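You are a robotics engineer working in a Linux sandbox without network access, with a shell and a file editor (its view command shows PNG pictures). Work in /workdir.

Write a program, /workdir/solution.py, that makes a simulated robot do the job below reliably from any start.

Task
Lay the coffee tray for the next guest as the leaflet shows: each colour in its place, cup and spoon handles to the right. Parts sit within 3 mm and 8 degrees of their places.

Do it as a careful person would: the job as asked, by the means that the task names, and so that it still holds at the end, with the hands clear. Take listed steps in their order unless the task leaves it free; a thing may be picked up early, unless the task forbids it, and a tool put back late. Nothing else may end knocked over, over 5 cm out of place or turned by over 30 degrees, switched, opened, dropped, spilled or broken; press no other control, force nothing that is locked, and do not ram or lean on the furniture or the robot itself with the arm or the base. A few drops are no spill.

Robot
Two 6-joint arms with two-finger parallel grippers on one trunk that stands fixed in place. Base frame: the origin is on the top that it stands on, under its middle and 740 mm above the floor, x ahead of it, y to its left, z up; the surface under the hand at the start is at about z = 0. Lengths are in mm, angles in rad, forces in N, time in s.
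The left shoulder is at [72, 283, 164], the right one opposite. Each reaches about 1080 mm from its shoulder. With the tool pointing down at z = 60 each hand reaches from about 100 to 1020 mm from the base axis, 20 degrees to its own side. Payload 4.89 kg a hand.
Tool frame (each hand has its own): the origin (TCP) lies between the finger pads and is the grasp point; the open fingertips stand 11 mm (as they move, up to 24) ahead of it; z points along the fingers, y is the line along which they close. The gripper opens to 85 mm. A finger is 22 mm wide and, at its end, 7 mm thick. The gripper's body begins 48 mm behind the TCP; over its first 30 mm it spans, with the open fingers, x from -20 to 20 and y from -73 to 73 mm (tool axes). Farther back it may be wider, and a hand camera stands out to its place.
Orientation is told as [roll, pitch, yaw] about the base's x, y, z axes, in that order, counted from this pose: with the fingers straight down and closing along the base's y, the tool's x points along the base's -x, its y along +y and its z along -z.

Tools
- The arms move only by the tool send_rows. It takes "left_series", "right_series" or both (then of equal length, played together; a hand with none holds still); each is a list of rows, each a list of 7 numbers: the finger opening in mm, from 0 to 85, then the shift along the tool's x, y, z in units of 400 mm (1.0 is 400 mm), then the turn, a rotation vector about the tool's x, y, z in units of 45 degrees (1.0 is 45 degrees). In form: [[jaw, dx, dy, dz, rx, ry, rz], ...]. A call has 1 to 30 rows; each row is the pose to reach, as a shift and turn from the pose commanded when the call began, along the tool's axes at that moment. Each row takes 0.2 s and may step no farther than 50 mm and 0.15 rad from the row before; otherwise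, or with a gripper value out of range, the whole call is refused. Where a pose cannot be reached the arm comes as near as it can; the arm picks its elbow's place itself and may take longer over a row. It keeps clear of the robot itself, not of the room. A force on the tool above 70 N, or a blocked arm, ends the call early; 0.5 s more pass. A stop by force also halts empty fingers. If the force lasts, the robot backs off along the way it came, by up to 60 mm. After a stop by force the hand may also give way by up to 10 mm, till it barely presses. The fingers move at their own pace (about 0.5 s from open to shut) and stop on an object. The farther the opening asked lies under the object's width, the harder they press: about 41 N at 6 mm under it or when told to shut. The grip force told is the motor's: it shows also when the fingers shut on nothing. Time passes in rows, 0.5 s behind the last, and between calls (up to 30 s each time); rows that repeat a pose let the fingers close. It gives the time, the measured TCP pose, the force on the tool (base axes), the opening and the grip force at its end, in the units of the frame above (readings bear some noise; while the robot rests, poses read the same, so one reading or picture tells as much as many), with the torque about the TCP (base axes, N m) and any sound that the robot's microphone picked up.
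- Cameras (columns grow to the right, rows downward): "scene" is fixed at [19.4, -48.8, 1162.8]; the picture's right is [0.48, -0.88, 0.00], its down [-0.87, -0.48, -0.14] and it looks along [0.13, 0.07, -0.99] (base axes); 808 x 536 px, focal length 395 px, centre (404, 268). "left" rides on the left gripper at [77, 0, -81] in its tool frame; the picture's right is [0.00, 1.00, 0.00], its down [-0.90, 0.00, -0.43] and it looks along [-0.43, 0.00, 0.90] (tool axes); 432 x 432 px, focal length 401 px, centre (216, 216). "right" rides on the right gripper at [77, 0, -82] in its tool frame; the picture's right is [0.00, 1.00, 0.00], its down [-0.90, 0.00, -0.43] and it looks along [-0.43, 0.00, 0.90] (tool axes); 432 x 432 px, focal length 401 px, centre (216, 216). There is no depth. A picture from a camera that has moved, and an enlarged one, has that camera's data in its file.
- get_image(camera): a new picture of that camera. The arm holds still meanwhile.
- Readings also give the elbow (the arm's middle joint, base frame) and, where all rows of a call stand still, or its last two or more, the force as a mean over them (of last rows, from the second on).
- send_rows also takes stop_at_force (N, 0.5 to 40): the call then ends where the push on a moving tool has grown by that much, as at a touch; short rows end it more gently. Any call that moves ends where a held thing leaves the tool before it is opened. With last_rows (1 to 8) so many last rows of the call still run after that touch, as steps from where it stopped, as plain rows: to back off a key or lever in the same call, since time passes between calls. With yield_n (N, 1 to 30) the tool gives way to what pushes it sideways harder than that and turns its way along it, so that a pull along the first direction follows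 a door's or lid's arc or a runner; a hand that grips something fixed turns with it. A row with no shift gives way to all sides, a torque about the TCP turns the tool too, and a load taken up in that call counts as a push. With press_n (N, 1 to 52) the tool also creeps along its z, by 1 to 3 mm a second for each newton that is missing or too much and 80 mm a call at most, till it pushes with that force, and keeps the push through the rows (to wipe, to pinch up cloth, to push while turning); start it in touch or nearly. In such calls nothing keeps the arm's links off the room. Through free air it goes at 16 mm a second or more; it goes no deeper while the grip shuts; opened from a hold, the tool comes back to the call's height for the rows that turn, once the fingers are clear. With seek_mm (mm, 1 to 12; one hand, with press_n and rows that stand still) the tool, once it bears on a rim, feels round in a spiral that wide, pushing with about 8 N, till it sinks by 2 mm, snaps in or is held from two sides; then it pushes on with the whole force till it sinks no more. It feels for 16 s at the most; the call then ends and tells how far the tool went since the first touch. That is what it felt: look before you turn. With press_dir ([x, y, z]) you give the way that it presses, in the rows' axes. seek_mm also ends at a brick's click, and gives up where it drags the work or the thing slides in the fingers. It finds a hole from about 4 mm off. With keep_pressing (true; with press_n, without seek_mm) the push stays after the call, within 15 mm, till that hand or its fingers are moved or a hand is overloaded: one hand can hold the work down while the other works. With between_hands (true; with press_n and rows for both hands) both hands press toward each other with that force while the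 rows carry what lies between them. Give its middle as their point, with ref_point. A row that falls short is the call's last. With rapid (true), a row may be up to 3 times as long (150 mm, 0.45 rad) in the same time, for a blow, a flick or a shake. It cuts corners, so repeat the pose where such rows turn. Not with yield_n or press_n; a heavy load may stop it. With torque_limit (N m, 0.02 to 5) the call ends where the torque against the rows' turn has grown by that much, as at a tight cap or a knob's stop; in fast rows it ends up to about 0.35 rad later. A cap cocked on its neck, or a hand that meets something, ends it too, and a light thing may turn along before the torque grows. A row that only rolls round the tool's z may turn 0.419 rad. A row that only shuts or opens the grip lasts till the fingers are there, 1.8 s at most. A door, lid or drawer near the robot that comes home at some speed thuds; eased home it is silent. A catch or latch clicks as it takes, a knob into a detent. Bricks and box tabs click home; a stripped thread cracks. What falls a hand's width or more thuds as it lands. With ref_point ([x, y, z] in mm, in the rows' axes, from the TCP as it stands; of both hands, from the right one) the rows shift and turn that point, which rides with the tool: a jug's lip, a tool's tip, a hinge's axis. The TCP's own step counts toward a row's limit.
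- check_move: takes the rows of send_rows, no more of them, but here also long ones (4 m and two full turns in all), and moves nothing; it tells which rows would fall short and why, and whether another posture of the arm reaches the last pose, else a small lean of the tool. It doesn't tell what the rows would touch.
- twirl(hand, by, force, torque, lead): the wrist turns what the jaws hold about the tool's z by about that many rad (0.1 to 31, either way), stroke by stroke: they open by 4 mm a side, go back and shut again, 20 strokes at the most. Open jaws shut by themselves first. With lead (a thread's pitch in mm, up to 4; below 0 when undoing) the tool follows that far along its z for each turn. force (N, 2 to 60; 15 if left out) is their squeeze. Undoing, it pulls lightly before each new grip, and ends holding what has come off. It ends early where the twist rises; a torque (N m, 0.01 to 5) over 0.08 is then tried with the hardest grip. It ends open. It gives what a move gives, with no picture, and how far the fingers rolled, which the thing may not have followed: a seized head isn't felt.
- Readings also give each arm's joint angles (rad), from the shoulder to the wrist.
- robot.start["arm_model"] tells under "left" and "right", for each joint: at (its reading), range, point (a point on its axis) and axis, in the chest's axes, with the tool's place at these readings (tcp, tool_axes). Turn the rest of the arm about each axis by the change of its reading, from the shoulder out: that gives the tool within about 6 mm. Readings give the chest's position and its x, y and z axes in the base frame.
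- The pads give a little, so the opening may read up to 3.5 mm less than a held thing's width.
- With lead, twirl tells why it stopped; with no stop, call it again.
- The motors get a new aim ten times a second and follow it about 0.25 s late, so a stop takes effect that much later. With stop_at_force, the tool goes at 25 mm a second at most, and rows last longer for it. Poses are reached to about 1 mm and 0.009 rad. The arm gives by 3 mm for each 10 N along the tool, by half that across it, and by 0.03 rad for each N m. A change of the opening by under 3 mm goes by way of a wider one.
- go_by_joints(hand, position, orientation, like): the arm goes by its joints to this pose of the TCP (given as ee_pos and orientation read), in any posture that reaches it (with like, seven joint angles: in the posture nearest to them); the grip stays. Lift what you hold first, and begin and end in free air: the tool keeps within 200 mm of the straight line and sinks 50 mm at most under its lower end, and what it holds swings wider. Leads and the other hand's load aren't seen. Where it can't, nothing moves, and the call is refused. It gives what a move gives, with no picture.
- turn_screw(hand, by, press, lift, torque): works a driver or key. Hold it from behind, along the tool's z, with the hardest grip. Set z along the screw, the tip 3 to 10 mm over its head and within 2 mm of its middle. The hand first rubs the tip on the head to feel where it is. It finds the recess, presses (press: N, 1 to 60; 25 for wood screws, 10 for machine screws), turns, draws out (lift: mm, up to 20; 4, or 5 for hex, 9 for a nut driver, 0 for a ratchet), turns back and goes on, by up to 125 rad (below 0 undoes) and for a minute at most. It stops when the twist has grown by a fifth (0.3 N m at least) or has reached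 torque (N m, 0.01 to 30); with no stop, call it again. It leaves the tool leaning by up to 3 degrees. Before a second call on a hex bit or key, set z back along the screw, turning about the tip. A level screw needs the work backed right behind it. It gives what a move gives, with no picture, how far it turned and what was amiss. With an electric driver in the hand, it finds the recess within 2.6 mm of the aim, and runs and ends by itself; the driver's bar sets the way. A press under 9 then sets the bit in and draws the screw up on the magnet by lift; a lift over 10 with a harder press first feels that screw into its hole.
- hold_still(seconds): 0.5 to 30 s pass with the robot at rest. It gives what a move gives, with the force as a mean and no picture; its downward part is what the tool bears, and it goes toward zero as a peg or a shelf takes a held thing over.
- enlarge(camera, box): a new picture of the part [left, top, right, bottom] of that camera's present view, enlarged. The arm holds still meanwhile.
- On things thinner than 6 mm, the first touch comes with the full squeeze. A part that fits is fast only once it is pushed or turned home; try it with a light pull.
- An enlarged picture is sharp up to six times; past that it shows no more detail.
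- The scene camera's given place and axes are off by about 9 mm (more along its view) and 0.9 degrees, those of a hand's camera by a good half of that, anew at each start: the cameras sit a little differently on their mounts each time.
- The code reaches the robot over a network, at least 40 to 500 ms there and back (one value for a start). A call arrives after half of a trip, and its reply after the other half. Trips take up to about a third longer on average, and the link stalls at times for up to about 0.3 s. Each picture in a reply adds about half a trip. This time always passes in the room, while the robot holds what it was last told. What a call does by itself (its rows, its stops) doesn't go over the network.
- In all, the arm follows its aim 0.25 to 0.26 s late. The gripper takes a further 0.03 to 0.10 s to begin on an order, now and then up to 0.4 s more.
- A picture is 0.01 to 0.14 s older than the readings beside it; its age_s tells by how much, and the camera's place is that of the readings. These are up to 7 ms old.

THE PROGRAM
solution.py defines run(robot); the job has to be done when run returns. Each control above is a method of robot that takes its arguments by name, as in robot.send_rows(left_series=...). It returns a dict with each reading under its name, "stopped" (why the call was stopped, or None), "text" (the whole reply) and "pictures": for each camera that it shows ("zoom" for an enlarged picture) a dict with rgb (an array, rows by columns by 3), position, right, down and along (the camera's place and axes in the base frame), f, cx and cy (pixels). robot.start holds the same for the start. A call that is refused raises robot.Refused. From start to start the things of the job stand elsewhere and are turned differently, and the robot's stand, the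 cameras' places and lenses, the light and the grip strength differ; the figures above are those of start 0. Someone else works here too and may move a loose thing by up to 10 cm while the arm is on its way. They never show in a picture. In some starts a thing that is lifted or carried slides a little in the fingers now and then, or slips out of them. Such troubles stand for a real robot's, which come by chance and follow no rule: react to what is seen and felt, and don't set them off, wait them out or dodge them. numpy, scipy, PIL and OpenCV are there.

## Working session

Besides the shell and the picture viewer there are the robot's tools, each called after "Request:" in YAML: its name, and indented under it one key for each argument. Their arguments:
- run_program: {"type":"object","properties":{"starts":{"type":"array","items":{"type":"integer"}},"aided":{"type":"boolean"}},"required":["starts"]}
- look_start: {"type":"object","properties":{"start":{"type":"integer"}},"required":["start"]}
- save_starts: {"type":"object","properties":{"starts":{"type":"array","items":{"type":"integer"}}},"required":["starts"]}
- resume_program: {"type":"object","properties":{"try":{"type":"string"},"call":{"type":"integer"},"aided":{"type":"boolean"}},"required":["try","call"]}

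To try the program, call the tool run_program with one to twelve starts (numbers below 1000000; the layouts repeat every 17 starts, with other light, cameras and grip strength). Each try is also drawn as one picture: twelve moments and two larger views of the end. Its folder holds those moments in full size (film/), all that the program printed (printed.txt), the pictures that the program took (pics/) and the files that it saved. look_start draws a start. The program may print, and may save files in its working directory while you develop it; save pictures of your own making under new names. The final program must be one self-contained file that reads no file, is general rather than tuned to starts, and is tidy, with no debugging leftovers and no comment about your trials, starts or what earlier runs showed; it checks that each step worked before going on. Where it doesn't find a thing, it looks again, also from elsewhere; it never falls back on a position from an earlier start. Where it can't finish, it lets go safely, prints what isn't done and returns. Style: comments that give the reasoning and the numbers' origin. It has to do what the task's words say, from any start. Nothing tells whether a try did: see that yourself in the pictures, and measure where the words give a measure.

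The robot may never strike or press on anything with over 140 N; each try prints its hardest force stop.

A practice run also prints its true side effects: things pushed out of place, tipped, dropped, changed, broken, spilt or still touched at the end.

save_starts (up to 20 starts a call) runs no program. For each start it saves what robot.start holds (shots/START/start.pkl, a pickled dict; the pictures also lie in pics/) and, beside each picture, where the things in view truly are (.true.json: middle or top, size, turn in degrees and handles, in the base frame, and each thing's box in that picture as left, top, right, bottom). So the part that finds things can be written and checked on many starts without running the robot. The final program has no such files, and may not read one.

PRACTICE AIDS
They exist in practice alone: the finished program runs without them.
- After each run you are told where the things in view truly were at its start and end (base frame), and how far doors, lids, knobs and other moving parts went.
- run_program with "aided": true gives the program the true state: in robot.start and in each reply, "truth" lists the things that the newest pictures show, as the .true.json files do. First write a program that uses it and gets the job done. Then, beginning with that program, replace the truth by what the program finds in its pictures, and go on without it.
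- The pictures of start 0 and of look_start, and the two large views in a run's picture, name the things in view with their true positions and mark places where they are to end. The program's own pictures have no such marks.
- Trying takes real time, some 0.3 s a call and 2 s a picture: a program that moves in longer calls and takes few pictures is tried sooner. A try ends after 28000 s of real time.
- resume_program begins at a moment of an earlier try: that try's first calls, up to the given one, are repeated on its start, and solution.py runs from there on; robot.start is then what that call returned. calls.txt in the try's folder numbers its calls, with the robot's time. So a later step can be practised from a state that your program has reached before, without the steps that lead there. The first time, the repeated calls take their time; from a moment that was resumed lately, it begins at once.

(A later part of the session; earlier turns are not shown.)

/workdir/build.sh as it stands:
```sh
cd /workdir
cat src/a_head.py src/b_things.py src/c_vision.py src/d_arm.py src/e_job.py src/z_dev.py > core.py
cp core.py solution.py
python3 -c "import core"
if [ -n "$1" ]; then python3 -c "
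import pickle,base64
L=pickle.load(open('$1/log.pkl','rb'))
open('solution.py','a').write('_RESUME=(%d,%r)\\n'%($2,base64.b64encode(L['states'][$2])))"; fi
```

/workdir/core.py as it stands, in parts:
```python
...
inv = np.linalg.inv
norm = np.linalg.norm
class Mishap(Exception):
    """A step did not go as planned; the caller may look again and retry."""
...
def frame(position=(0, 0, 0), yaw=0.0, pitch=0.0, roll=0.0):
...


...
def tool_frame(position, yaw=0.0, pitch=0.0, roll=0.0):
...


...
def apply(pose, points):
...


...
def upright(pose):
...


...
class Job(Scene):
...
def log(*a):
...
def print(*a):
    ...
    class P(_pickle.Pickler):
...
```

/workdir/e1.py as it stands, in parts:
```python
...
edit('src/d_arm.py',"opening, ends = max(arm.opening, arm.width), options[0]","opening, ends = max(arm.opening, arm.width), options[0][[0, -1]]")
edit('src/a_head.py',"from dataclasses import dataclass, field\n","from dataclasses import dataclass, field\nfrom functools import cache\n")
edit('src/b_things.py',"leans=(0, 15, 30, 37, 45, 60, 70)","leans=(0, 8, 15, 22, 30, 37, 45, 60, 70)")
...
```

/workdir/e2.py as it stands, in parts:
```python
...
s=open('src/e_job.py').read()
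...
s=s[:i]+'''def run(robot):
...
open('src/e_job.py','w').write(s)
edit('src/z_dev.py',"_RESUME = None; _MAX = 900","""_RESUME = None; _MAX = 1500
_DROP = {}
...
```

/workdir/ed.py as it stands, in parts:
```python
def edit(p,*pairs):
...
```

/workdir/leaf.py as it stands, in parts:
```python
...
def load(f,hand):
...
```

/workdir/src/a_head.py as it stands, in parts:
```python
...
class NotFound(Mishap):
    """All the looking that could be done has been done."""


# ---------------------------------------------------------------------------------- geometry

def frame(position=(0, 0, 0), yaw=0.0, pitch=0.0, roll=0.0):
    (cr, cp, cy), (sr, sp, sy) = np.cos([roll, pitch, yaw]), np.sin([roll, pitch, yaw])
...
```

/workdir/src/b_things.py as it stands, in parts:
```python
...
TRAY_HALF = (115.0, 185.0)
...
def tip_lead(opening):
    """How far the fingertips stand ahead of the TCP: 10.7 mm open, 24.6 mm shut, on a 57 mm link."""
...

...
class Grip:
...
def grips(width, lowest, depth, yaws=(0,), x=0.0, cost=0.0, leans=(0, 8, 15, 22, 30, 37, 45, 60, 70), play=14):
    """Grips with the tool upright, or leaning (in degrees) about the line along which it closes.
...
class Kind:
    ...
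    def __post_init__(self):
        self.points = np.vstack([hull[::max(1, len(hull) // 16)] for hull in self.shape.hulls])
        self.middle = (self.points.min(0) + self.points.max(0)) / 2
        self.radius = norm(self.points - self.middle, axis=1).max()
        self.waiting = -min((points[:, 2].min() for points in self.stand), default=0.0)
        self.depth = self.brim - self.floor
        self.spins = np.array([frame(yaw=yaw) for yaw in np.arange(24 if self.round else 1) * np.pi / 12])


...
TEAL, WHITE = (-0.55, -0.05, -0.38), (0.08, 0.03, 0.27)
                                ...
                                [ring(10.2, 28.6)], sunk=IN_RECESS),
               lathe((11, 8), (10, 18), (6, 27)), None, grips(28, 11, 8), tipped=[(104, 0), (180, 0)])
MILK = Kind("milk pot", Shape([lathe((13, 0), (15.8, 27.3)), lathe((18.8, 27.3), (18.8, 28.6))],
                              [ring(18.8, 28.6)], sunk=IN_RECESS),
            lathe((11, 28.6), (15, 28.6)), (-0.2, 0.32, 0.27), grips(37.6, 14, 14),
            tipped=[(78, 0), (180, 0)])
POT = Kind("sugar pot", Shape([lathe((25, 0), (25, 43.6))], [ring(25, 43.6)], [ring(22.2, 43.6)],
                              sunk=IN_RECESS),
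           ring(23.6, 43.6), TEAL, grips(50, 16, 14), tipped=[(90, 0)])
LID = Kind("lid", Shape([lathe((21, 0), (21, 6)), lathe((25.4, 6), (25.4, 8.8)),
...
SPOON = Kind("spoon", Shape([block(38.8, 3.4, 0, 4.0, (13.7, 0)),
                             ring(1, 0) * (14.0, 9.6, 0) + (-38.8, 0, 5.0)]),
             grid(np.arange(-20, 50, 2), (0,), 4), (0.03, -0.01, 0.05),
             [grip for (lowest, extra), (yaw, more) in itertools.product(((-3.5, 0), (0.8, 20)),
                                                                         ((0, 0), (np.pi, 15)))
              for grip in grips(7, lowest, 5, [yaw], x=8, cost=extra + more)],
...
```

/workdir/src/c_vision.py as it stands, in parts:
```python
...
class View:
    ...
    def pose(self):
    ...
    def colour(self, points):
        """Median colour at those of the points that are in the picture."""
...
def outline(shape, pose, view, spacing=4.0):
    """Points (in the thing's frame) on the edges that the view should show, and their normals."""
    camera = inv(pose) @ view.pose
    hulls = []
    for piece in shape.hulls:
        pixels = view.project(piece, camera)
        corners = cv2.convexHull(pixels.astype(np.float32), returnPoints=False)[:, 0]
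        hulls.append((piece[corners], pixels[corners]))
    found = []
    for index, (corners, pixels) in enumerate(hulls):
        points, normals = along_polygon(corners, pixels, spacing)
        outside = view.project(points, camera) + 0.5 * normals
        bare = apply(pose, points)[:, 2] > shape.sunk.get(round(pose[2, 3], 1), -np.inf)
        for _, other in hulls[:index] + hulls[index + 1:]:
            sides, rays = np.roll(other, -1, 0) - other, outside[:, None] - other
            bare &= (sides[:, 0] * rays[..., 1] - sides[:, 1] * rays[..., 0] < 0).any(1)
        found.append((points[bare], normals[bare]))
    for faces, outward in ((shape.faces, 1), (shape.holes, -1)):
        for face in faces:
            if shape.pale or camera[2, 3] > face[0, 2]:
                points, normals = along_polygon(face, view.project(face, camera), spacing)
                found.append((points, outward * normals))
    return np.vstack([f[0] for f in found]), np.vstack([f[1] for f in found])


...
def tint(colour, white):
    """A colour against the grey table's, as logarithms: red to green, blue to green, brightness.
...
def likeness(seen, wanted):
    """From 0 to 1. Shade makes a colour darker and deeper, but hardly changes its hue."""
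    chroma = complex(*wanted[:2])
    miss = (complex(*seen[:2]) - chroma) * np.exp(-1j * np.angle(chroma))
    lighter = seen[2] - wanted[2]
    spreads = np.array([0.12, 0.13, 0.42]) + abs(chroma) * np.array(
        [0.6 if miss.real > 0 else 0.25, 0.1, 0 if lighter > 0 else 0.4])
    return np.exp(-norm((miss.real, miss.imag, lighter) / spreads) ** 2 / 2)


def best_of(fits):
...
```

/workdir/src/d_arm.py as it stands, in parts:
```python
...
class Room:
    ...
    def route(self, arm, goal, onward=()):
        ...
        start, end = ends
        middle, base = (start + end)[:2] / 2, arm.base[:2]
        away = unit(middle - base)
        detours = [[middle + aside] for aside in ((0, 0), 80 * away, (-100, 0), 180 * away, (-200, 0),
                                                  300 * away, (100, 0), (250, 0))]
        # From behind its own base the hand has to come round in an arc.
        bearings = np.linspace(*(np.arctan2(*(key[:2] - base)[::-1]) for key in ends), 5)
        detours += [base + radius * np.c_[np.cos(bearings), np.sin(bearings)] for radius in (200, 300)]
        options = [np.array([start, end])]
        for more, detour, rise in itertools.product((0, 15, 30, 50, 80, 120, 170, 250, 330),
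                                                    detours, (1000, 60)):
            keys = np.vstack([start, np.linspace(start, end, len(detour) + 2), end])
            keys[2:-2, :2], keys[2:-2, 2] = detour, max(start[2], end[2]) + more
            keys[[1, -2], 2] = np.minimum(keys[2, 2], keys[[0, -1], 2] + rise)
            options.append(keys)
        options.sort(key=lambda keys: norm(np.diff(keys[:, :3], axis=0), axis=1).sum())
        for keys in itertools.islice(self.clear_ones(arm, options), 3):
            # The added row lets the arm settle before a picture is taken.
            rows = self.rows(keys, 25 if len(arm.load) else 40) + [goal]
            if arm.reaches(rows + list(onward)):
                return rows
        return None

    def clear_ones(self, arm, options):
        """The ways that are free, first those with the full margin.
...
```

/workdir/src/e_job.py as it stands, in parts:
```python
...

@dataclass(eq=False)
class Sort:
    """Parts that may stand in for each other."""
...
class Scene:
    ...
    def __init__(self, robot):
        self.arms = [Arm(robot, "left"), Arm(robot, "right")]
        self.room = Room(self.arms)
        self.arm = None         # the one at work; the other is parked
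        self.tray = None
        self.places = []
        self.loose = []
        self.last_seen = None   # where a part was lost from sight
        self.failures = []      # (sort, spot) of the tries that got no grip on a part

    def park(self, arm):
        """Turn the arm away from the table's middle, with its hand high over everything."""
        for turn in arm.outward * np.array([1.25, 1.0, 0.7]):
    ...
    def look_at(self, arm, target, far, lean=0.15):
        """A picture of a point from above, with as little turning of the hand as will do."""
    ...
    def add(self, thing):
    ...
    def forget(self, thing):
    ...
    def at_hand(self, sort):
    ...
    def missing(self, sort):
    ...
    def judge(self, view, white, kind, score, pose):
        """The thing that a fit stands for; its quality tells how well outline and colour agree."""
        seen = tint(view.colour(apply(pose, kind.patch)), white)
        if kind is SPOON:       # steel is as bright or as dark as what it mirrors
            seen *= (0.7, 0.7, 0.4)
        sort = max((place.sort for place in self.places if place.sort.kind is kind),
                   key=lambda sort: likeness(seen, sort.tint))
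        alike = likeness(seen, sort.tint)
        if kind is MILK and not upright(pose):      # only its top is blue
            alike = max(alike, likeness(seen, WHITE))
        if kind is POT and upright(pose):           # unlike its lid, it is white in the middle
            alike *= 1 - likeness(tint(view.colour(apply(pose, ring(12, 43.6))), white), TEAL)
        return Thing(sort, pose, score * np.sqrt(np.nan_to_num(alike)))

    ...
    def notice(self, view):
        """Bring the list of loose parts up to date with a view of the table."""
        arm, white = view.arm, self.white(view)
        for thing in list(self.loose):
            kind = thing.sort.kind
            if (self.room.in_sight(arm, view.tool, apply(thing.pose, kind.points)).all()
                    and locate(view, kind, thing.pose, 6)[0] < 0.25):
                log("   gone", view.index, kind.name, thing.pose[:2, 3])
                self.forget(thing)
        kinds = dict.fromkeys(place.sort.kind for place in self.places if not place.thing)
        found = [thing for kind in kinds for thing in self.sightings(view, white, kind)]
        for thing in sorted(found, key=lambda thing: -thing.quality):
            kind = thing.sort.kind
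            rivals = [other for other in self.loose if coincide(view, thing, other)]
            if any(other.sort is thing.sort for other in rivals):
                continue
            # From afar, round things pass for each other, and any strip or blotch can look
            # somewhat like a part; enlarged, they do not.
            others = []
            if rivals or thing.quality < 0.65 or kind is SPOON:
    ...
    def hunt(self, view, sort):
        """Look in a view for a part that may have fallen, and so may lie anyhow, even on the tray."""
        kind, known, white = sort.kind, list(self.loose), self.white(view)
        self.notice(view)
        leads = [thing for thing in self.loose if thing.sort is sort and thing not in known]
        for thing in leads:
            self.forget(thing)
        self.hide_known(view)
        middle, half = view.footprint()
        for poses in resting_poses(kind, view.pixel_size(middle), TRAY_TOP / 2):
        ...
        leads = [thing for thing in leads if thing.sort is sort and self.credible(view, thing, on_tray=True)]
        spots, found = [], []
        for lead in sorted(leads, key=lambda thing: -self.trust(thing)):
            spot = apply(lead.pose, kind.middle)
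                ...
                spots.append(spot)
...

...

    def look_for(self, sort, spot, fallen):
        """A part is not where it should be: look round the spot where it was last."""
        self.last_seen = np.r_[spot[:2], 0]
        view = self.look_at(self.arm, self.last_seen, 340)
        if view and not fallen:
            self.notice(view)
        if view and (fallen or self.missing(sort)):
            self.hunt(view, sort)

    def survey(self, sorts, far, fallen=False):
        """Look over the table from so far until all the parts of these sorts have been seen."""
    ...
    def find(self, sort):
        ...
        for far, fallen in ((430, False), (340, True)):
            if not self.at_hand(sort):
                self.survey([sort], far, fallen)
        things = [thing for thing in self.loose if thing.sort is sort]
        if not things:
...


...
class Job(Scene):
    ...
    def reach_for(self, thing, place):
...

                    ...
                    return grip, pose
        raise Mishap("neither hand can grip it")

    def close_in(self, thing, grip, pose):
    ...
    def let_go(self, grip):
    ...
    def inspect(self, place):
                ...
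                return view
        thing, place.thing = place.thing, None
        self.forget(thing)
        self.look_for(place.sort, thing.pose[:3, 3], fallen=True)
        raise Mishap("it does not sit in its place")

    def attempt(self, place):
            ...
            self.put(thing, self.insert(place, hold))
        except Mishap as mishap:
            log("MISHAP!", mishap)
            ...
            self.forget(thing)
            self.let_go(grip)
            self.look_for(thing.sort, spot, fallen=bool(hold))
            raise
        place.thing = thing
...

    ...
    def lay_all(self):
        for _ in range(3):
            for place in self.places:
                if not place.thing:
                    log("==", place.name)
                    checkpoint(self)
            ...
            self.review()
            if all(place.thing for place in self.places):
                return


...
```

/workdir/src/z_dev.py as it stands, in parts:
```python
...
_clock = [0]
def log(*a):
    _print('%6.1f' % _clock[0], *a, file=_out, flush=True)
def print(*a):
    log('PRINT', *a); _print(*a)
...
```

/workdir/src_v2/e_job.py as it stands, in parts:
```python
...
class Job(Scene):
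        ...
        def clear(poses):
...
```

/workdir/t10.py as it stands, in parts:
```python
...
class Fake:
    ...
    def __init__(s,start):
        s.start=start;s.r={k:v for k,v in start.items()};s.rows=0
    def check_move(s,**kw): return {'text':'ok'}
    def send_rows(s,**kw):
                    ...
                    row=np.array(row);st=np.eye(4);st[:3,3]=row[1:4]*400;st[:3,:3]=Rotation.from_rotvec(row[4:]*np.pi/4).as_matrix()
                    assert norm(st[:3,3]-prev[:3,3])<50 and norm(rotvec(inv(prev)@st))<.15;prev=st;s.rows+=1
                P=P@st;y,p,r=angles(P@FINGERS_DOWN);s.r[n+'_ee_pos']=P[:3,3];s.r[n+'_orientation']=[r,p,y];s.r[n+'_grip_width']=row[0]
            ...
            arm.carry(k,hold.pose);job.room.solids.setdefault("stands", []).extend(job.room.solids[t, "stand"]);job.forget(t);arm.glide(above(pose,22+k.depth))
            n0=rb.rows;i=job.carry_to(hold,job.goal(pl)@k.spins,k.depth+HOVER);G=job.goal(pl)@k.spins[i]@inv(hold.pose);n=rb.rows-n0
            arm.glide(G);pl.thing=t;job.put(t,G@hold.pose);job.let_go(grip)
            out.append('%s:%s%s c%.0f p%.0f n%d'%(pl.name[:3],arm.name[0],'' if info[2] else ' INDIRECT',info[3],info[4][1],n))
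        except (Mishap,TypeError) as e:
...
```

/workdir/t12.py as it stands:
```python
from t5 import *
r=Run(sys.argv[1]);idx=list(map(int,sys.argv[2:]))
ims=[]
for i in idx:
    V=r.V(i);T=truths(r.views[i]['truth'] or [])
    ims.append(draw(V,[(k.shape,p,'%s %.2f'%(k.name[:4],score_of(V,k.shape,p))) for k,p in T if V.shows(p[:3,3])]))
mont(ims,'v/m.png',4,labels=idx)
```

```bash
cd /workdir && cat > slips.py <<'E'
import pickle,glob,sys,numpy as np
np.set_printoptions(precision=0,suppress=True)
for d in sys.argv[1:]:
    try: L=pickle.load(open(d+'/log.pkl','rb'));C=L['calls']
    except Exception as e: continue
    n=0;tg=None
    for i,c in enumerate(C):
        k,kw,r=c[-3:]
        if k!='send_rows': continue
        a='left' if 'left_series' in kw else 'right'
        held=r[a+'_finger_force']>15 and r[a+'_grip_width']>3
        if held and tg is None: tg=r['clock'];n+=1;p0=np.array(r[a+'_ee_pos']);w=r[a+'_grip_width']
        if r.get('stopped') and 'left the' in r['stopped']:
            print(d,'grasp',n,'w',w,'dt %.1f'%(r['clock']-tg),'moved',np.array(r[a+'_ee_pos'])-p0,'rows',len(kw[a+'_series']),r['stopped'][:18],'width after',r[a+'_grip_width'])
        if not held: tg=None
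E
python3 slips.py runs/01[0-9]*; ls -d runs/01[0-9]* | wc -l; grep -l "left the\|slipped" runs/01*/dev.txt
```

```text
runs/014_start2 grasp 1 w 9.0 dt 2.7 moved [ 1.  2. 36.] rows 5 stopped in row 5 ( width after 0.0
runs/016_start2 grasp 4 w 27.9 dt 4.9 moved [ -9. 136.  70.] rows 30 stopped in row 10  width after 20.3
runs/016_start2 grasp 6 w 26.9 dt 6.9 moved [258. 316.  55.] rows 22 stopped in row 20  width after 19.7
18
runs/014_start2/dev.txt
runs/016_start2/dev.txt
runs/017_start7/dev.txtTraceback (most recent call last):
  File "/workdir/slips.py", line 14, in <module>
    print(d,'grasp',n,'w',w,'dt %.1f'%(r['clock']-tg),'moved',np.array(r[a+'_ee_pos'])-p0,'rows',len(kw[a+'_series']),r['stopped'][:18],'width after',r[a+'_grip_width'])
                                       ~~~~~~~~~~^~~
TypeError: unsupported operand type(s) for -: 'float' and 'NoneType'
```

```bash
cd /workdir && python3 - <<'E'
import pickle,numpy as np
L=pickle.load(open('runs/020_start3/log.pkl','rb'))
for n,k,kw,r in L['calls']:
    if k=='send_rows' and 214<r['clock']<224:
        print(n,r['clock'],r['left_ee_pos'],r['left_orientation'],r['left_wrist_force'],r['left_moment'],r['left_grip_width'],len(kw['left_series']),str(r['stopped'])[:150])
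for v in L['views'][32:34]:
    print([(t['centre'],t['yaw'],t['tilt']) for t in v['truth'] if 'tea' in t['name']])
E
python3 t12.py runs/020_start3 31 32 230 231
```

```text
102 214.5 [397.1, -238.0, 112.1] [0.0, 0.344, -1.576] [-0.2, -0.2, -0.8] [0.01, -0.04, -0.01] 22.9 1 None
103 216.4 [398.1, -237.2, 91.8] [0.0, 0.345, -1.574] [0.4, 0.7, -0.4] [-0.02, -0.02, 0.02] 22.9 5 None
105 218.3 [396.3, -236.4, 87.1] [-0.004, 0.356, -1.576] [-0.5, -0.8, 0.0] [-0.01, 0.0, -0.02] 22.9 2 None
106 221.8 [396.4, -237.1, 44.8] [-0.004, 0.356, -1.576] [0.1, 0.7, 0.0] [-0.06, 0.0, 0.0] 22.9 13 stopped in row 13 (left hand): the force on the tool changed by as much as was asked; the commanded pose now lies on the row's line, as far along as t
107 223.1 [396.3, -237.1, 44.8] [-0.004, 0.356, -1.576] [-0.8, 0.2, 0.5] [0.0, -0.02, -0.01] 22.9 2 None
[([397.0, -207.0, 28.0], 90.0, 90), ([423.0, -290.0, 38.0], -90.0, 0), ([333.0, -290.0, 38.0], -90.0, 0)]
[([397.0, -207.0, 28.0], 90.0, 90), ([423.0, -291.0, 38.0], -90.0, 0), ([333.0, -290.0, 38.0], -90.0, 0)]
```

View /workdir/v/m.png

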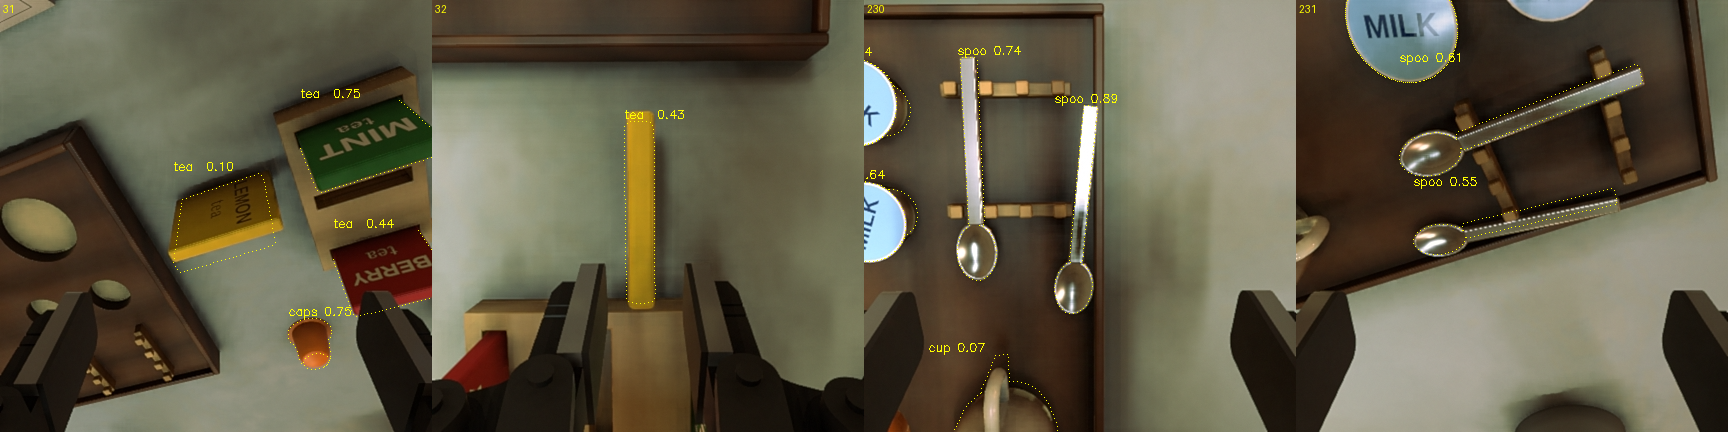

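```bash
cd /workdir && cat > e3.py <<'E'
from ed import *
edit('src/d_arm.py',
'''        options = [np.array([start, end])]
''','''        loaded = len(arm.load) > 0
        if loaded:
            # Round the tray, 60 mm out, and in from its front or from one of its ends.
            (_, y_from, _), (x, y, _) = apply(inv(arm.tray), [start[:3], end[:3]])
            front, side = -TRAY_HALF[0] - 60, np.sign(y_from) * (TRAY_HALF[1] + 60)
            detours += [apply(arm.tray, way)[:, :2] for way in (
                [(front, y, 0)], [(front, side, 0), (front, y, 0)], [(x, side, 0)], [(-35, side, 0), (-35, y, 0)])]

        def effort(keys):
            """The way's length. Should a load fall, it had best fall a short way onto the bare table."""
            points = np.linspace(keys[:-1, :3], keys[1:, :3], 12)
            weights = np.ones(points.shape[:2])
            if loaded:
                over_tray = (abs(apply(inv(arm.tray), points)[..., :2]) < np.add(TRAY_HALF, 30)).all(-1)
                weights += (1 + 5 * over_tray) * np.maximum(points[..., 2], 0) / 40
            return weights.mean(0) @ norm(points[-1] - points[0], axis=1)

        options = [np.array([start, end])]
''',
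'''        options.sort(key=lambda keys: norm(np.diff(keys[:, :3], axis=0), axis=1).sum())
        for keys in itertools.islice(self.clear_ones(arm, options), 3):''','''        for keys in itertools.islice(self.clear_ones(arm, sorted(options, key=effort)), 3):''',
"25 if len(arm.load) else 40","25 if loaded else 40")
edit('src/b_things.py',
'''@dataclass(eq=False)
class Kind:''','''def makeshift_grips(height, foot):
    """Grips that only serve to move or turn a fallen part: by its two ends, or by its foot."""
    ends = frame((0, 0, height / 2), roll=np.pi / 2) @ tool_frame((0, 0, tip_lead(height) - 8))
    over = frame((0, 0, height), roll=np.pi)
    return [Grip(ends, height, 30, height + 10)] + [
        Grip(over @ grip.pose, foot, grip.cost, grip.opening)
        for grip in grips(foot, height - 20, 10, cost=30, leans=(45, 60))]


@dataclass(eq=False)
class Kind:''',
'''        self.radius = norm''','''        self.core = self.middle + 0.4 * (self.points - self.middle)
        self.radius = norm''',
"None, grips(28, 11, 8), tipped=[(104, 0), (180, 0)])","None,\n               grips(28, 11, 8) + makeshift_grips(28.6, 37), tipped=[(104, 0), (180, 0)])",
"grips(37.6, 14, 14),\n            tipped","\n            grips(37.6, 14, 14) + makeshift_grips(28.6, 31), tipped",
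"TEAL, grips(50, 16, 14), tipped=[(90, 0)])","TEAL, grips(50, 16, 14) + makeshift_grips(43.6, 50),\n           tipped=[(90, 0), (180, 0)])")
edit('src/b_things.py',"(-0.2, 0.32, 0.27), \n","(-0.2, 0.32, 0.27),\n")
edit('src/e_job.py',
'''        self.failures = []      # (sort, spot) of the tries that got no grip on a part
''','''        self.failures = []      # (sort, spot) of the tries that got no grip on a part
        self.fallen = set()     # sorts of which a part may lie anyhow
        self.searched = set()   # sorts for which the whole table has been searched
''',
'''        seen = tint(view.colour(apply(pose, kind.patch)), white)
        if kind is SPOON:       # steel is as bright or as dark as what it mirrors
            seen *= (0.7, 0.7, 0.4)
        sort = max((place.sort for place in self.places if place.sort.kind is kind),
                   key=lambda sort: likeness(seen, sort.tint))
        alike = likeness(seen, sort.tint)
''','''        # Steel is as bright or as dark as what it mirrors.
        tints = [tint(view.colour(apply(pose, points)), white) * ((0.7, 0.7, 0.4) if kind is SPOON else 1)
                 for points in ([kind.patch] if upright(pose) else [kind.patch, kind.core])]
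        alike, sort = best_of((likeness(seen, place.sort.tint), place.sort) for seen in tints
                              for place in self.places if place.sort.kind is kind)
''',
"alike = max(alike, likeness(seen, WHITE))","alike = max(alike, likeness(tints[1], WHITE))",
"score * np.sqrt(np.nan_to_num(alike)))","score * np.sqrt(alike))",
'''    def look_for(self, sort, spot, fallen):
        """A part is not where it should be: look round the spot where it was last."""
        self.last_seen = np.r_[spot[:2], 0]
        view = self.look_at(self.arm, self.last_seen, 340)
        if view and not fallen:
            self.notice(view)
        if view and (fallen or self.missing(sort)):
            self.hunt(view, sort)
''','''    def look_for(self, thing, spot, fallen=False):
        """A part is not as it was thought to be: look round the spot where it was last."""
        sort, self.last_seen = thing.sort, np.r_[spot[:2], 0]
        self.forget(thing)
        if fallen:
            self.fallen.add(sort)
            self.searched.discard(sort)
        view = self.look_at(self.arm, self.last_seen, 340)
        if view and sort not in self.fallen:
            self.notice(view)
        if view and (sort in self.fallen or self.missing(sort)):
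            self.hunt(view, sort)
''',
'''            if not self.at_hand(sort):
                self.survey([sort], far, fallen)
''','''            if not self.at_hand(sort) and sort not in self.searched:
                self.survey([sort], far, fallen)
        if not self.at_hand(sort):
            self.searched.add(sort)
''',
'''        thing, place.thing = place.thing, None
        self.forget(thing)
        self.look_for(place.sort, thing.pose[:3, 3], fallen=True)
''','''        thing, place.thing = place.thing, None
        self.look_for(thing, thing.pose[:3, 3], fallen=True)
''',
'''        raise Mishap("neither hand can grip it")
''','''        self.look_for(thing, thing.pose[:3, 3])
        raise Mishap("neither hand can grip it")
''',
'''            self.forget(thing)
            self.let_go(grip)
            self.look_for(thing.sort, spot, fallen=bool(hold))
''','''            self.let_go(grip)
            self.look_for(thing, spot, fallen=bool(hold))
''',
'''        for _ in range(3):
            for place in self.places:
                if not place.thing:
''','''        done = -1
        for _ in range(4):
            self.searched.clear()
            for place in self.places:
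                if not place.thing:
''',
'''            if all(place.thing for place in self.places):
                return
''','''            before, done = done, sum(bool(place.thing) for place in self.places)
            if done in (before, len(self.places)):
                return
''')
edit('src/c_vision.py','''    return np.exp(-norm((miss.real, miss.imag, lighter) / spreads) ** 2 / 2)''','''    return np.nan_to_num(np.exp(-norm((miss.real, miss.imag, lighter) / spreads) ** 2 / 2))''')
edit('t10.py',"n0=rb.rows;","n0=rb.rows;rb.path=[];","'%s:%s%s c%.0f p%.0f n%d'%(pl.name[:3],arm.name[0],'' if info[2] else ' INDIRECT',info[3],info[4][1],n)","'%s:%s%s c%.0f n%d z%.0f t%d'%(pl.name[:3],arm.name[0],'' if info[2] else ' INDIRECT',info[3],n,zm,ot)",
";n=rb.rows-n0",";n=rb.rows-n0;pp=np.array([apply(p@hold.pose,(0,0,0)) for p in rb.path]);zm=pp[:,2].max();ot=(abs(apply(inv(job.tray),pp)[:,:2])<np.add(TRAY_HALF,20)).all(1).sum()",
"prev=st;s.rows+=1","prev=st;s.rows+=1;s.path.append(P@st)","s.rows=0","s.rows=0;s.path=[]")
E
python3 e3.py && sh build.sh && (python3 t10.py 9 0 3 > o1.txt 2>&1 & python3 t10.py 2 12 15 > o2.txt 2>&1; wait; cat o1.txt o2.txt)
```

```text
9 29s tea:r c2 n23 z58 t17 | tea:r c2 n20 z58 t14 | tea:r c1 n19 z58 t11 | cap:r c0 n31 z55 t18 | cap:r c1 n27 z55 t16 | cap:r c0 n28 z90 t15 | cap:r c0 n21 z55 t12 | mil:r c3 n17 z55 t12 | mil:r c3 n20 z55 t7 | sug:r c3 n38 z90 t24 | lid:r c0 n31 z105 t18 | cup:r c9 n13 z55 t7 | cup:r c11 n23 z90 t12 | spo:r c4 n24 z104 t18 | spo:r c22 n25 z104 t19
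0 42s tea:r c1 n23 z58 t17 | tea:r c1 n21 z58 t8 | tea:r c1 n19 z58 t11 | cap:r c0 n27 z55 t18 | cap:r c0 n28 z40 t9 | cap:r c0 n15 z40 t13 | cap? | mil:r c3 n18 z55 t9 | mil:r c1 n17 z55 t7 | sug:l c2 n25 z70 t14 | lid:l c0 n29 z105 t11 | cup:l c1 n16 z70 t10 | cup:l c2 n35 z90 t18 | spo:l c9 n25 z84 t12 | spo:l c10 n28 z69 t6
3 51s tea:r c1 n23 z58 t17 | tea:r c1 n21 z58 t8 | tea:r c1 n19 z58 t11 | cap:r c0 n43 z55 t10 | cap:r c0 n28 z40 t9 | cap:r c0 n23 z40 t13 | cap? | mil:r c3 n19 z55 t9 | mil:r c1 n19 z55 t7 | sug:l c2 n28 z120 t15 | lid:l c0 n28 z105 t11 | cup:l c2 n28 z55 t14 | cup:l c2 n39 z90 t17 | spo:l c4 n29 z69 t7 | spo:l c4 n28 z69 t6
2 59s tea:r c1 n23 z58 t17 | tea:r c1 n21 z58 t8 | tea:r c1 n19 z58 t11 | cap:r c0 n44 z70 t11 | cap:r c2 n25 z40 t9 | cap:l c0 n16 z55 t10 | cap:r c0 n18 z40 t12 | mil:r c2 n18 z55 t9 | mil? | sug:l c16 n29 z90 t17 | lid:l c2 n32 z105 t18 | cup:l c1 n12 z55 t7 | cup:l c2 n24 z90 t12 | spo:l c4 n29 z69 t7 | spo:l c4 n28 z69 t6
12 24s tea:r c2 n23 z58 t17 | tea:r c2 n20 z58 t14 | tea:r c2 n19 z58 t11 | cap:r c0 n28 z55 t18 | cap:r c5 n29 z40 t15 | cap:r c0 n25 z55 t14 | cap? | mil:r c0 n16 z55 t9 | mil:r c1 n18 z55 t7 | sug:l c3 n28 z70 t16 | lid:l c0 n45 z75 t11 | cup:l c5 n22 z55 t8 | cup? | spo:l c1 n29 z69 t7 | spo:l c3 n29 z69 t6
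15 43s tea:r c1 n23 z58 t17 | tea:r c1 n20 z58 t14 | tea:r c1 n19 z58 t11 | cap:r c0 n36 z55 t21 | cap:r c3 n22 z40 t15 | cap:r c0 n25 z40 t13 | cap:r c0 n17 z40 t11 | mil:r c2 n19 z55 t9 | mil? | sug:l c0 n31 z210 t11 | lid? | cup:l c2 n14 z70 t9 | cup:l c16 n29 z90 t13 | spo:l c7 n25 z84 t12 | spo:l c8 n25 z104 t12
```

```bash
cd /workdir && sh build.sh && echo "_MAX=950;_DROP.update({'tea packet 1':0.55,'tea packet 2':0.3,'tea packet 3':0.1,'capsule 3':0.7,'milk pot 2':0.75,'sugar pot':0.6,'lid':0.7,'cup 1':0.7,'cup 2':0.75,'spoon 1':0.5,'spoon 2':0.9})" >> solution.py
```

```text
(no output)
```

Request:
run_program:
  starts: [5]
  aided: true

```text
start 5: the program ran to its end; ended at 379 s after 192 calls; force stops 0; side effects: none; picture: runs/021_start5/film.png
truly, at the start (base frame, mm): tea packet middle [378.0, -290.0, 38.0], turned -90.0 degrees; tea packet middle [423.0, -290.0, 38.0], turned -90.0 degrees; tea packet middle [333.0, -290.0, 38.0], turned -90.0 degrees; coffee capsule middle [419.0, -212.0, 15.0], turned -19.0 degrees; coffee capsule middle [139.0, -90.0, 15.0], turned 168.0 degrees; coffee capsule middle [154.0, -156.0, 15.0], turned 84.0 degrees; coffee capsule middle [137.0, -307.0, 15.0], turned -89.0 degrees; milk pot middle [195.0, -254.0, 14.0], turned -164.0 degrees; milk pot middle [414.0, -414.0, 14.0], turned -176.0 degrees; sugar pot middle [147.0, 149.0, 22.0], turned -96.0 degrees; sugar pot lid middle [512.0, 274.0, 14.0], turned -20.0 degrees; espresso cup middle [434.0, 338.0, 28.0], turned -95.0 degrees; espresso cup middle [368.0, 449.0, 28.0], turned -108.0 degrees; espresso spoon middle [257.0, 313.0, 15.0], turned -90.0 degrees; espresso spoon middle [293.0, 313.0, 15.0], turned -90.0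 degrees; leaflet middle [602.0, -23.0, 133.0], turned -85.0 degrees
truly, at the end (base frame, mm): tea packet middle [437.0, 96.0, 52.0], turned -90.0 degrees; tea packet middle [359.0, -267.0, 53.0], turned -92.0 degrees; coffee capsule middle [419.0, -212.0, 15.0], turned -19.0 degrees; coffee capsule middle [139.0, -90.0, 15.0], turned 168.0 degrees; coffee capsule middle [154.0, -156.0, 15.0], turned 84.0 degrees; coffee capsule middle [137.0, -307.0, 15.0], turned -89.0 degrees; milk pot middle [195.0, -254.0, 14.0], turned -164.0 degrees; milk pot middle [414.0, -414.0, 14.0], turned -176.0 degrees; sugar pot middle [147.0, 149.0, 22.0], turned -96.0 degrees; sugar pot lid middle [512.0, 274.0, 14.0], turned -20.0 degrees; espresso cup middle [434.0, 338.0, 28.0], turned -95.0 degrees; espresso cup middle [368.0, 449.0, 28.0], turned -108.0 degrees; espresso spoon middle [257.0, 313.0, 15.0], turned -90.0 degrees; espresso spoon middle [293.0, 313.0, 15.0], turned -90.0 degrees; leaflet middle [602.0, -23.0, 133.0], turned -85.0 degrees; coffee tray middle [356.0, 40.0, 19.0], turned -90.0 degrees
l, spread[free], reaches))
                 ~~~~~~~~~^^^^^^^^^^^^^^^^^^^^^^^^^^^^^^
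  File "solution.py", line 513, in fit_edges
    offset, strength = view.find_edges(pixels, normals, reach, darkening)
                       ~~~~~~~~~~~~~~~^^^^^^^^^^^^^^^^^^^^^^^^^^^^^^^^^^^
  File "solution.py", line 396, in find_edges
    tones = cv2.remap(self.tones, line[..., 0], line[..., 1], cv2.INTER_LINEAR,
                      borderMode=cv2.BORDER_REPLICATE)
cv2.error: OpenCV(4.12.0) /io/opencv/modules/imgproc/src/imgwarp.cpp:1703: error: (-215:Assertion failed) !_map1.empty() in function 'remap'


real 305 cpu 119 views 58
```

```bash
cd /workdir && grep -v "in hand\|  tray \|  over\|  down\|zoom\|check \|checkpoint" runs/021_start5/dev.txt | awk '/== tea packet 1/{f=1} f' | cut -c1-165 | grep -v "^    \|~~" | head -70; python3 t12.py runs/021_start5 50 51 52 53 54 55 56 57
```

```text
 141.5 == tea packet 1
 149.5 plan right True 1.2 [90. -0.  0.]
 150.9   close 38 0.96 0.78 [ 377.43 -290.46    5.  ] [ 0.03 -0.55] -90.0 TRUE-est [0.6 0.5 0.1] yaw 0.0 tilt 0
 156.3   grip 8.7 [ 0.04 -0.27 -0.  ]
 164.2 FORCED DROP [419.7  30.1 125.9] 0.2
 164.2 MISHAP! the held thing left the tool
 169.9    lead 39 0.68 [412.23 -31.4   41.9 ] 0
 201.3      stray ['0.94 t0 z19', '0.90 t0 z18', '0.84 t0 z19', '0.83 t0 z19']
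 201.3    examined 40 41 0.83 [412.78 -30.58  19.  ] [-90.  -0.   0.] TRUE-est [ 0.2 -0.4  0.1] yaw -0.2 tilt 0
 201.3 MISHAP the held thing left the tool
 208.9 plan right True 0.9 [90. -0.  0.]
 210.3   close 42 0.96 0.83 [412.69 -30.47  19.  ] [-0.09  0.11] -89.7 TRUE-est [ 0.3 -0.5  0.1] yaw -0.3 tilt 0
 215.9   grip 8.8 [ 0.13 -0.41 -0.1 ]
 221.2   held 43 0.89 [-0.01  0.27  1.25] [ 0. -0. -0.] 8.8 TRUE-est [-0.1 -0.4  0.7] yaw 0.1 tilt 0
 232.7   laid tea packet 1 44 0.89 0.85 [ 0.11 -1.23] -0.1 TRUE-est [0.2 0.3 0.1] yaw 0.1 tilt 0
 232.7 == tea packet 2
 237.8 plan right True 1.3 [89. -0.  0.]
 239.4   close 45 0.88 0.73 [ 422.44 -290.01    5.  ] [-0.   -0.06] -90.1 TRUE-est [0.6 0.  0.1] yaw 0.1 tilt 0
 244.8   grip 8.8 [ 0.89 -0.46 -0.3 ]
 251.2 FORCED DROP [ 437.2 -110.9  127.2] 0.0
 251.2 MISHAP! the held thing left the tool
 256.8    seen 46 tea packet 0.7 [ 437.71 -172.51]
 256.8    lead 46 0.7 [ 437.71 -172.51   37.9 ] 0
 289.6      stray ['0.81 t0 z0', '0.73 t0 z-0', '0.73 t0 z-0', '0.73 t0 z-0']
 289.6    examined 48 49 0.7 [ 437.59 -173.36    0.  ] [-90.  -0.   0.] TRUE-est [0.4 0.4 0.1] yaw 0.2 tilt 0
 289.6 MISHAP the held thing left the tool
 297.4 plan right True 1.1 [90. -0.  0.]
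 298.9   close 50 0.78 0.73 [ 437.55 -173.35    0.  ] [-0.04  0.01] -90.3 TRUE-est [0.5 0.3 0.1] yaw 0.3 tilt 0
 304.2   grip 8.8 [ 0.05 -1.25  0.3 ]
 310.3   held 51 0.78 [0.02 0.67 0.17] [ 0. -0.  0.] 8.8 TRUE-est [0.6 0.2 0.4] yaw 0.3 tilt 1
 323.4   laid tea packet 2 52 0.86 0.82 [-0.62  0.1 ] -0.1 TRUE-est [0.  0.  0.1] yaw 0.2 tilt 0
 323.4 == tea packet 3
 328.0 plan right True 1.3 [90. -0.  0.]
 329.4   close 53 0.96 0.84 [ 332.31 -289.97    5.  ] [-0.22 -0.12] -90.1 TRUE-est [ 0.7 -0.   0.1] yaw 0.1 tilt 0
 334.8   grip 9.1 [ 1.03 -0.29  1.  ]
 340.4 FORCED DROP [ 401.7 -231.8  125.3] 0.1
 340.4 MISHAP! the held thing left the tool
 346.0    seen 54 tea packet 0.63 [ 355.93 -264.6 ]
 346.0    lead 54 0.68 [ 357.2  -266.09   41.9 ] 0
 378.8 Traceback (most recent call last):
  File "solution.py", line 1864, in attempt
  File "solution.py", line 1746, in insert
  File "solution.py", line 1711, in carry_to
  File "solution.py", line 1151, in travel
  File "solution.py", line 2009, in _follow2
<run_path>.Mishap: the held thing left the tool

During handling of the above exception, another exception occurred:

Traceback (most recent call last):
  File "solution.py", line 2046, in run
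  File "solution.py", line 1935, in run
  File "solution.py", line 1943, in finish
  File "solution.py", line 1924, in lay_all
  File "solution.py", line 1997, in _lay2
  File "solution.py", line 1885, in lay
  File "solution.py", line 1873, in attempt
  File "solution.py", line 1527, in look_for
  File "solution.py", line 1491, in hunt
  File "solution.py", line 1512, in examine
  File "solution.py", line 642, in locate_stray
  File "solution.py", line 549, in refine
  File "solution.py", line 513, in fit_edges
  File "solution.py", line 396, in find_edges
cv2.error: OpenCV(4.12.0) /io/opencv/modules/imgproc/src/imgwarp.cpp:1703: error: (-215:Assertion failed) !_map1.empty() in function 'remap'
```

View /workdir/v/m.png

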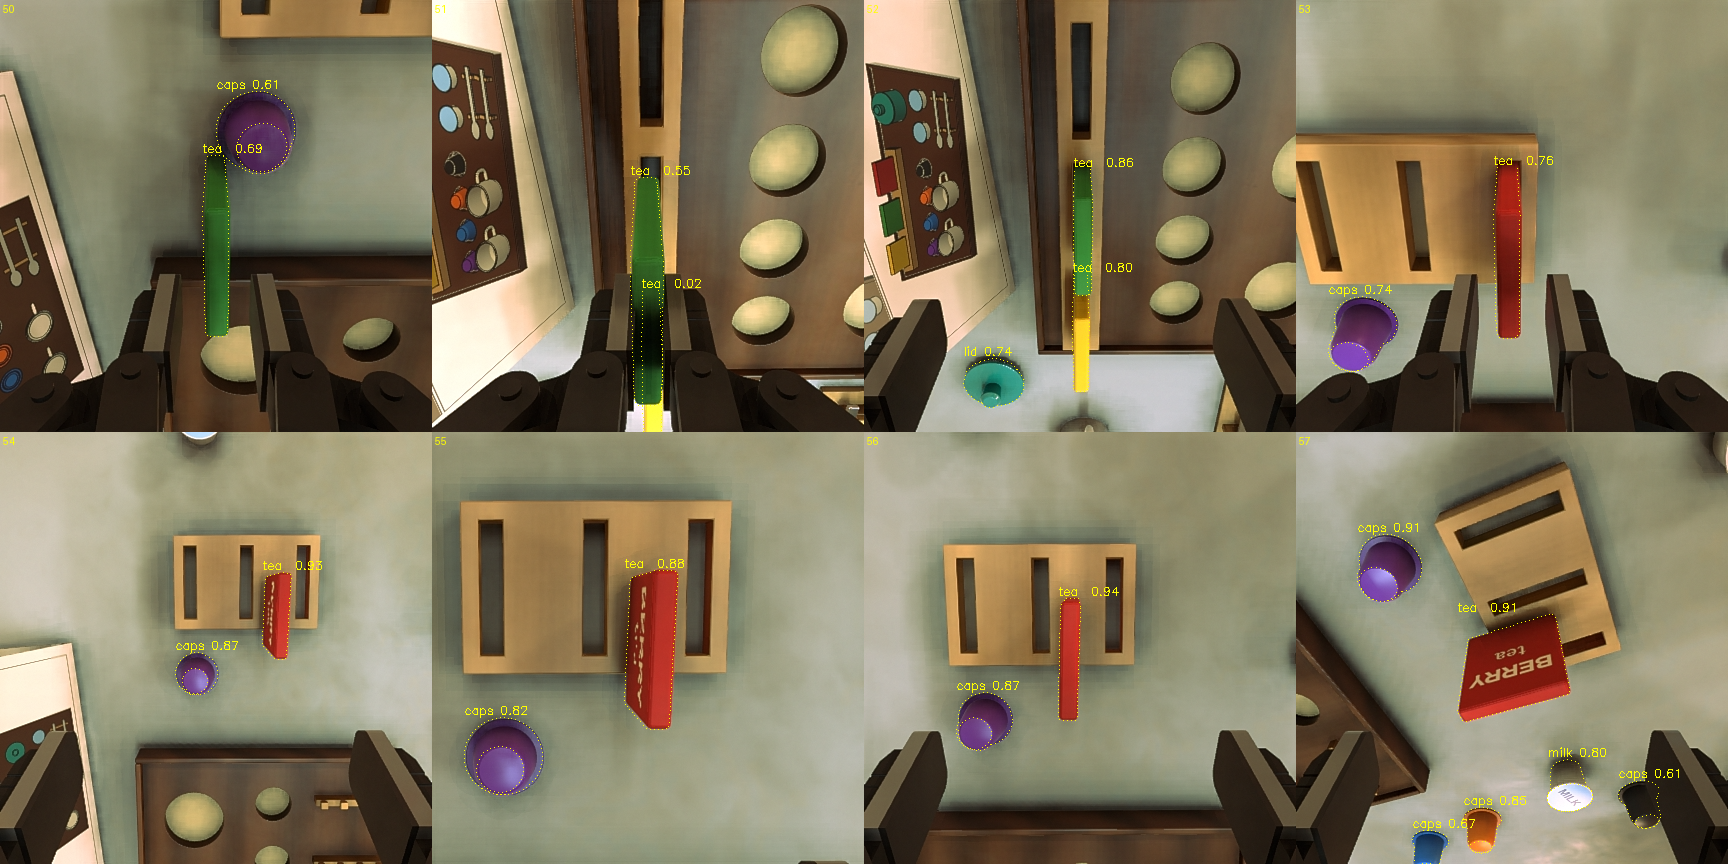

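```bash
cd /workdir && cat > e4.py <<'E'
from ed import *
edit('src/c_vision.py',
'''        bare = apply(pose, points)[:, 2] > shape.sunk.get(round(pose[2, 3], 1), -np.inf)
''','''        bare = apply(pose, points)[:, 2] > hidden_to
''',
'''    found = []
    for index, (corners, pixels) in enumerate(hulls):''','''    hidden_to = shape.sunk.get(round(pose[2, 3], 1), -np.inf) if upright(pose) else -np.inf
    found = []
    for index, (corners, pixels) in enumerate(hulls):''')
edit('src/a_head.py','''    """All the looking that could be done has been done."""
''','''    """All the looking that could be done has been done."""


# A picture that cannot be measured is a reason to try again, too.
TROUBLES = (Mishap, ValueError, cv2.error)
''')
s=open('src/e_job.py').read()
s=s.replace('except Mishap as mishap:','except TROUBLES as mishap:')
open('src/e_job.py','w').write(s)
edit('src/z_dev.py',"def log(*a):\n","def log(*a):\n    if len(a) > 1 and isinstance(a[1], Exception) and not isinstance(a[1], Mishap): a = a + ('BUG', _tb.format_exc())\n")
E
python3 e4.py; grep checkpoint runs/021_start5/dev.txt; grep -c . runs/021_start5/calls.txt
```

```text
 141.5    checkpoint 86
 232.7    checkpoint 127
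 323.4    checkpoint 169
192
```

```bash
cd /workdir && sh build.sh runs/021_start5 169 && echo "_MAX=950;_DROP.update({'tea packet 3':0.1,'capsule 3':0.7,'milk pot 2':0.75,'sugar pot':0.6,'lid':0.7,'cup 1':0.7,'cup 2':0.75,'spoon 1':0.5,'spoon 2':0.9})" >> solution.py
```

```text
(no output)
```

Request:
resume_program:
  try: "021_start5"
  call: 169
  aided: true

```text
start 5: the program ran to its end; ended at 2404 s after 782 calls; force stops 0; side effects: none; picture: runs/022_start5/film.png
truly, at the start (base frame, mm): tea packet middle [378.0, -290.0, 38.0], turned -90.0 degrees; tea packet middle [423.0, -290.0, 38.0], turned -90.0 degrees; tea packet middle [333.0, -290.0, 38.0], turned -90.0 degrees; coffee capsule middle [419.0, -212.0, 15.0], turned -19.0 degrees; coffee capsule middle [139.0, -90.0, 15.0], turned 168.0 degrees; coffee capsule middle [154.0, -156.0, 15.0], turned 84.0 degrees; coffee capsule middle [137.0, -307.0, 15.0], turned -89.0 degrees; milk pot middle [195.0, -254.0, 14.0], turned -164.0 degrees; milk pot middle [414.0, -414.0, 14.0], turned -176.0 degrees; sugar pot middle [147.0, 149.0, 22.0], turned -96.0 degrees; sugar pot lid middle [512.0, 274.0, 14.0], turned -20.0 degrees; espresso cup middle [434.0, 338.0, 28.0], turned -95.0 degrees; espresso cup middle [368.0, 449.0, 28.0], turned -108.0 degrees; espresso spoon middle [257.0, 313.0, 15.0], turned -90.0 degrees; espresso spoon middle [293.0, 313.0, 15.0], turned -90.0 degrees; leaflet middle [602.0, -23.0, 133.0], turned -85.0 degrees
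truly, at the end (base frame, mm): tea packet middle [439.0, 164.0, 52.0], turned -91.0 degrees; tea packet middle [437.0, 92.0, 52.0], turned -91.0 degrees; tea packet middle [437.0, 22.0, 52.0], turned -91.0 degrees; coffee capsule middle [369.0, 179.0, 24.0], turned 10.0 degrees; coffee capsule middle [368.0, 126.0, 24.0], turned -152.0 degrees; coffee capsule middle [368.0, 73.0, 24.0], turned 75.0 degrees; coffee capsule middle [368.0, 22.0, 24.0], turned -60.0 degrees; milk pot middle [352.0, -47.0, 23.0], turned -165.0 degrees; milk pot middle [351.0, -103.0, 23.0], turned 179.0 degrees; sugar pot middle [419.0, -88.0, 31.0], turned -113.0 degrees; sugar pot lid middle [495.0, -21.0, 15.0], turned -102.0 degrees; espresso cup middle [294.0, 62.0, 37.0], turned -87.0 degrees; espresso cup middle [294.0, 157.0, 37.0], turned -91.0 degrees; espresso spoon middle [302.0, -69.0, 28.0], turned -91.0 degrees; espresso spoon middle [252.0, -28.0, 24.0], turned -96.0 degrees
hing.pose, kind.middle), 25 + abs(kind.points).max())
  File "solution.py", line 1009, in enlarge
    return self.look([left, top, left + 2 * half, top + 2 * half])
           ~~~~~~~~~^^^^^^^^^^^^^^^^^^^^^^^^^^^^^^^^^^^^^^^^^^^^^^
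  File "solution.py", line 1003, in look
    return View(self.robot.enlarge(camera=self.name, box=box)["pictures"]["zoom"], self)
                ~~~~~~~~~~~~~~~~~~^^^^^^^^^^^^^^^^^^^^^^^^^^^
  File "solution.py", line 2034, in g
    if s.n > _MAX: raise SystemError("too many calls")
                   ^^^^^^^^^^^^^^^^^^^^^^^^^^^^^^^^^^^
SystemError: too many calls

real 2063 cpu 1034 views 180
```

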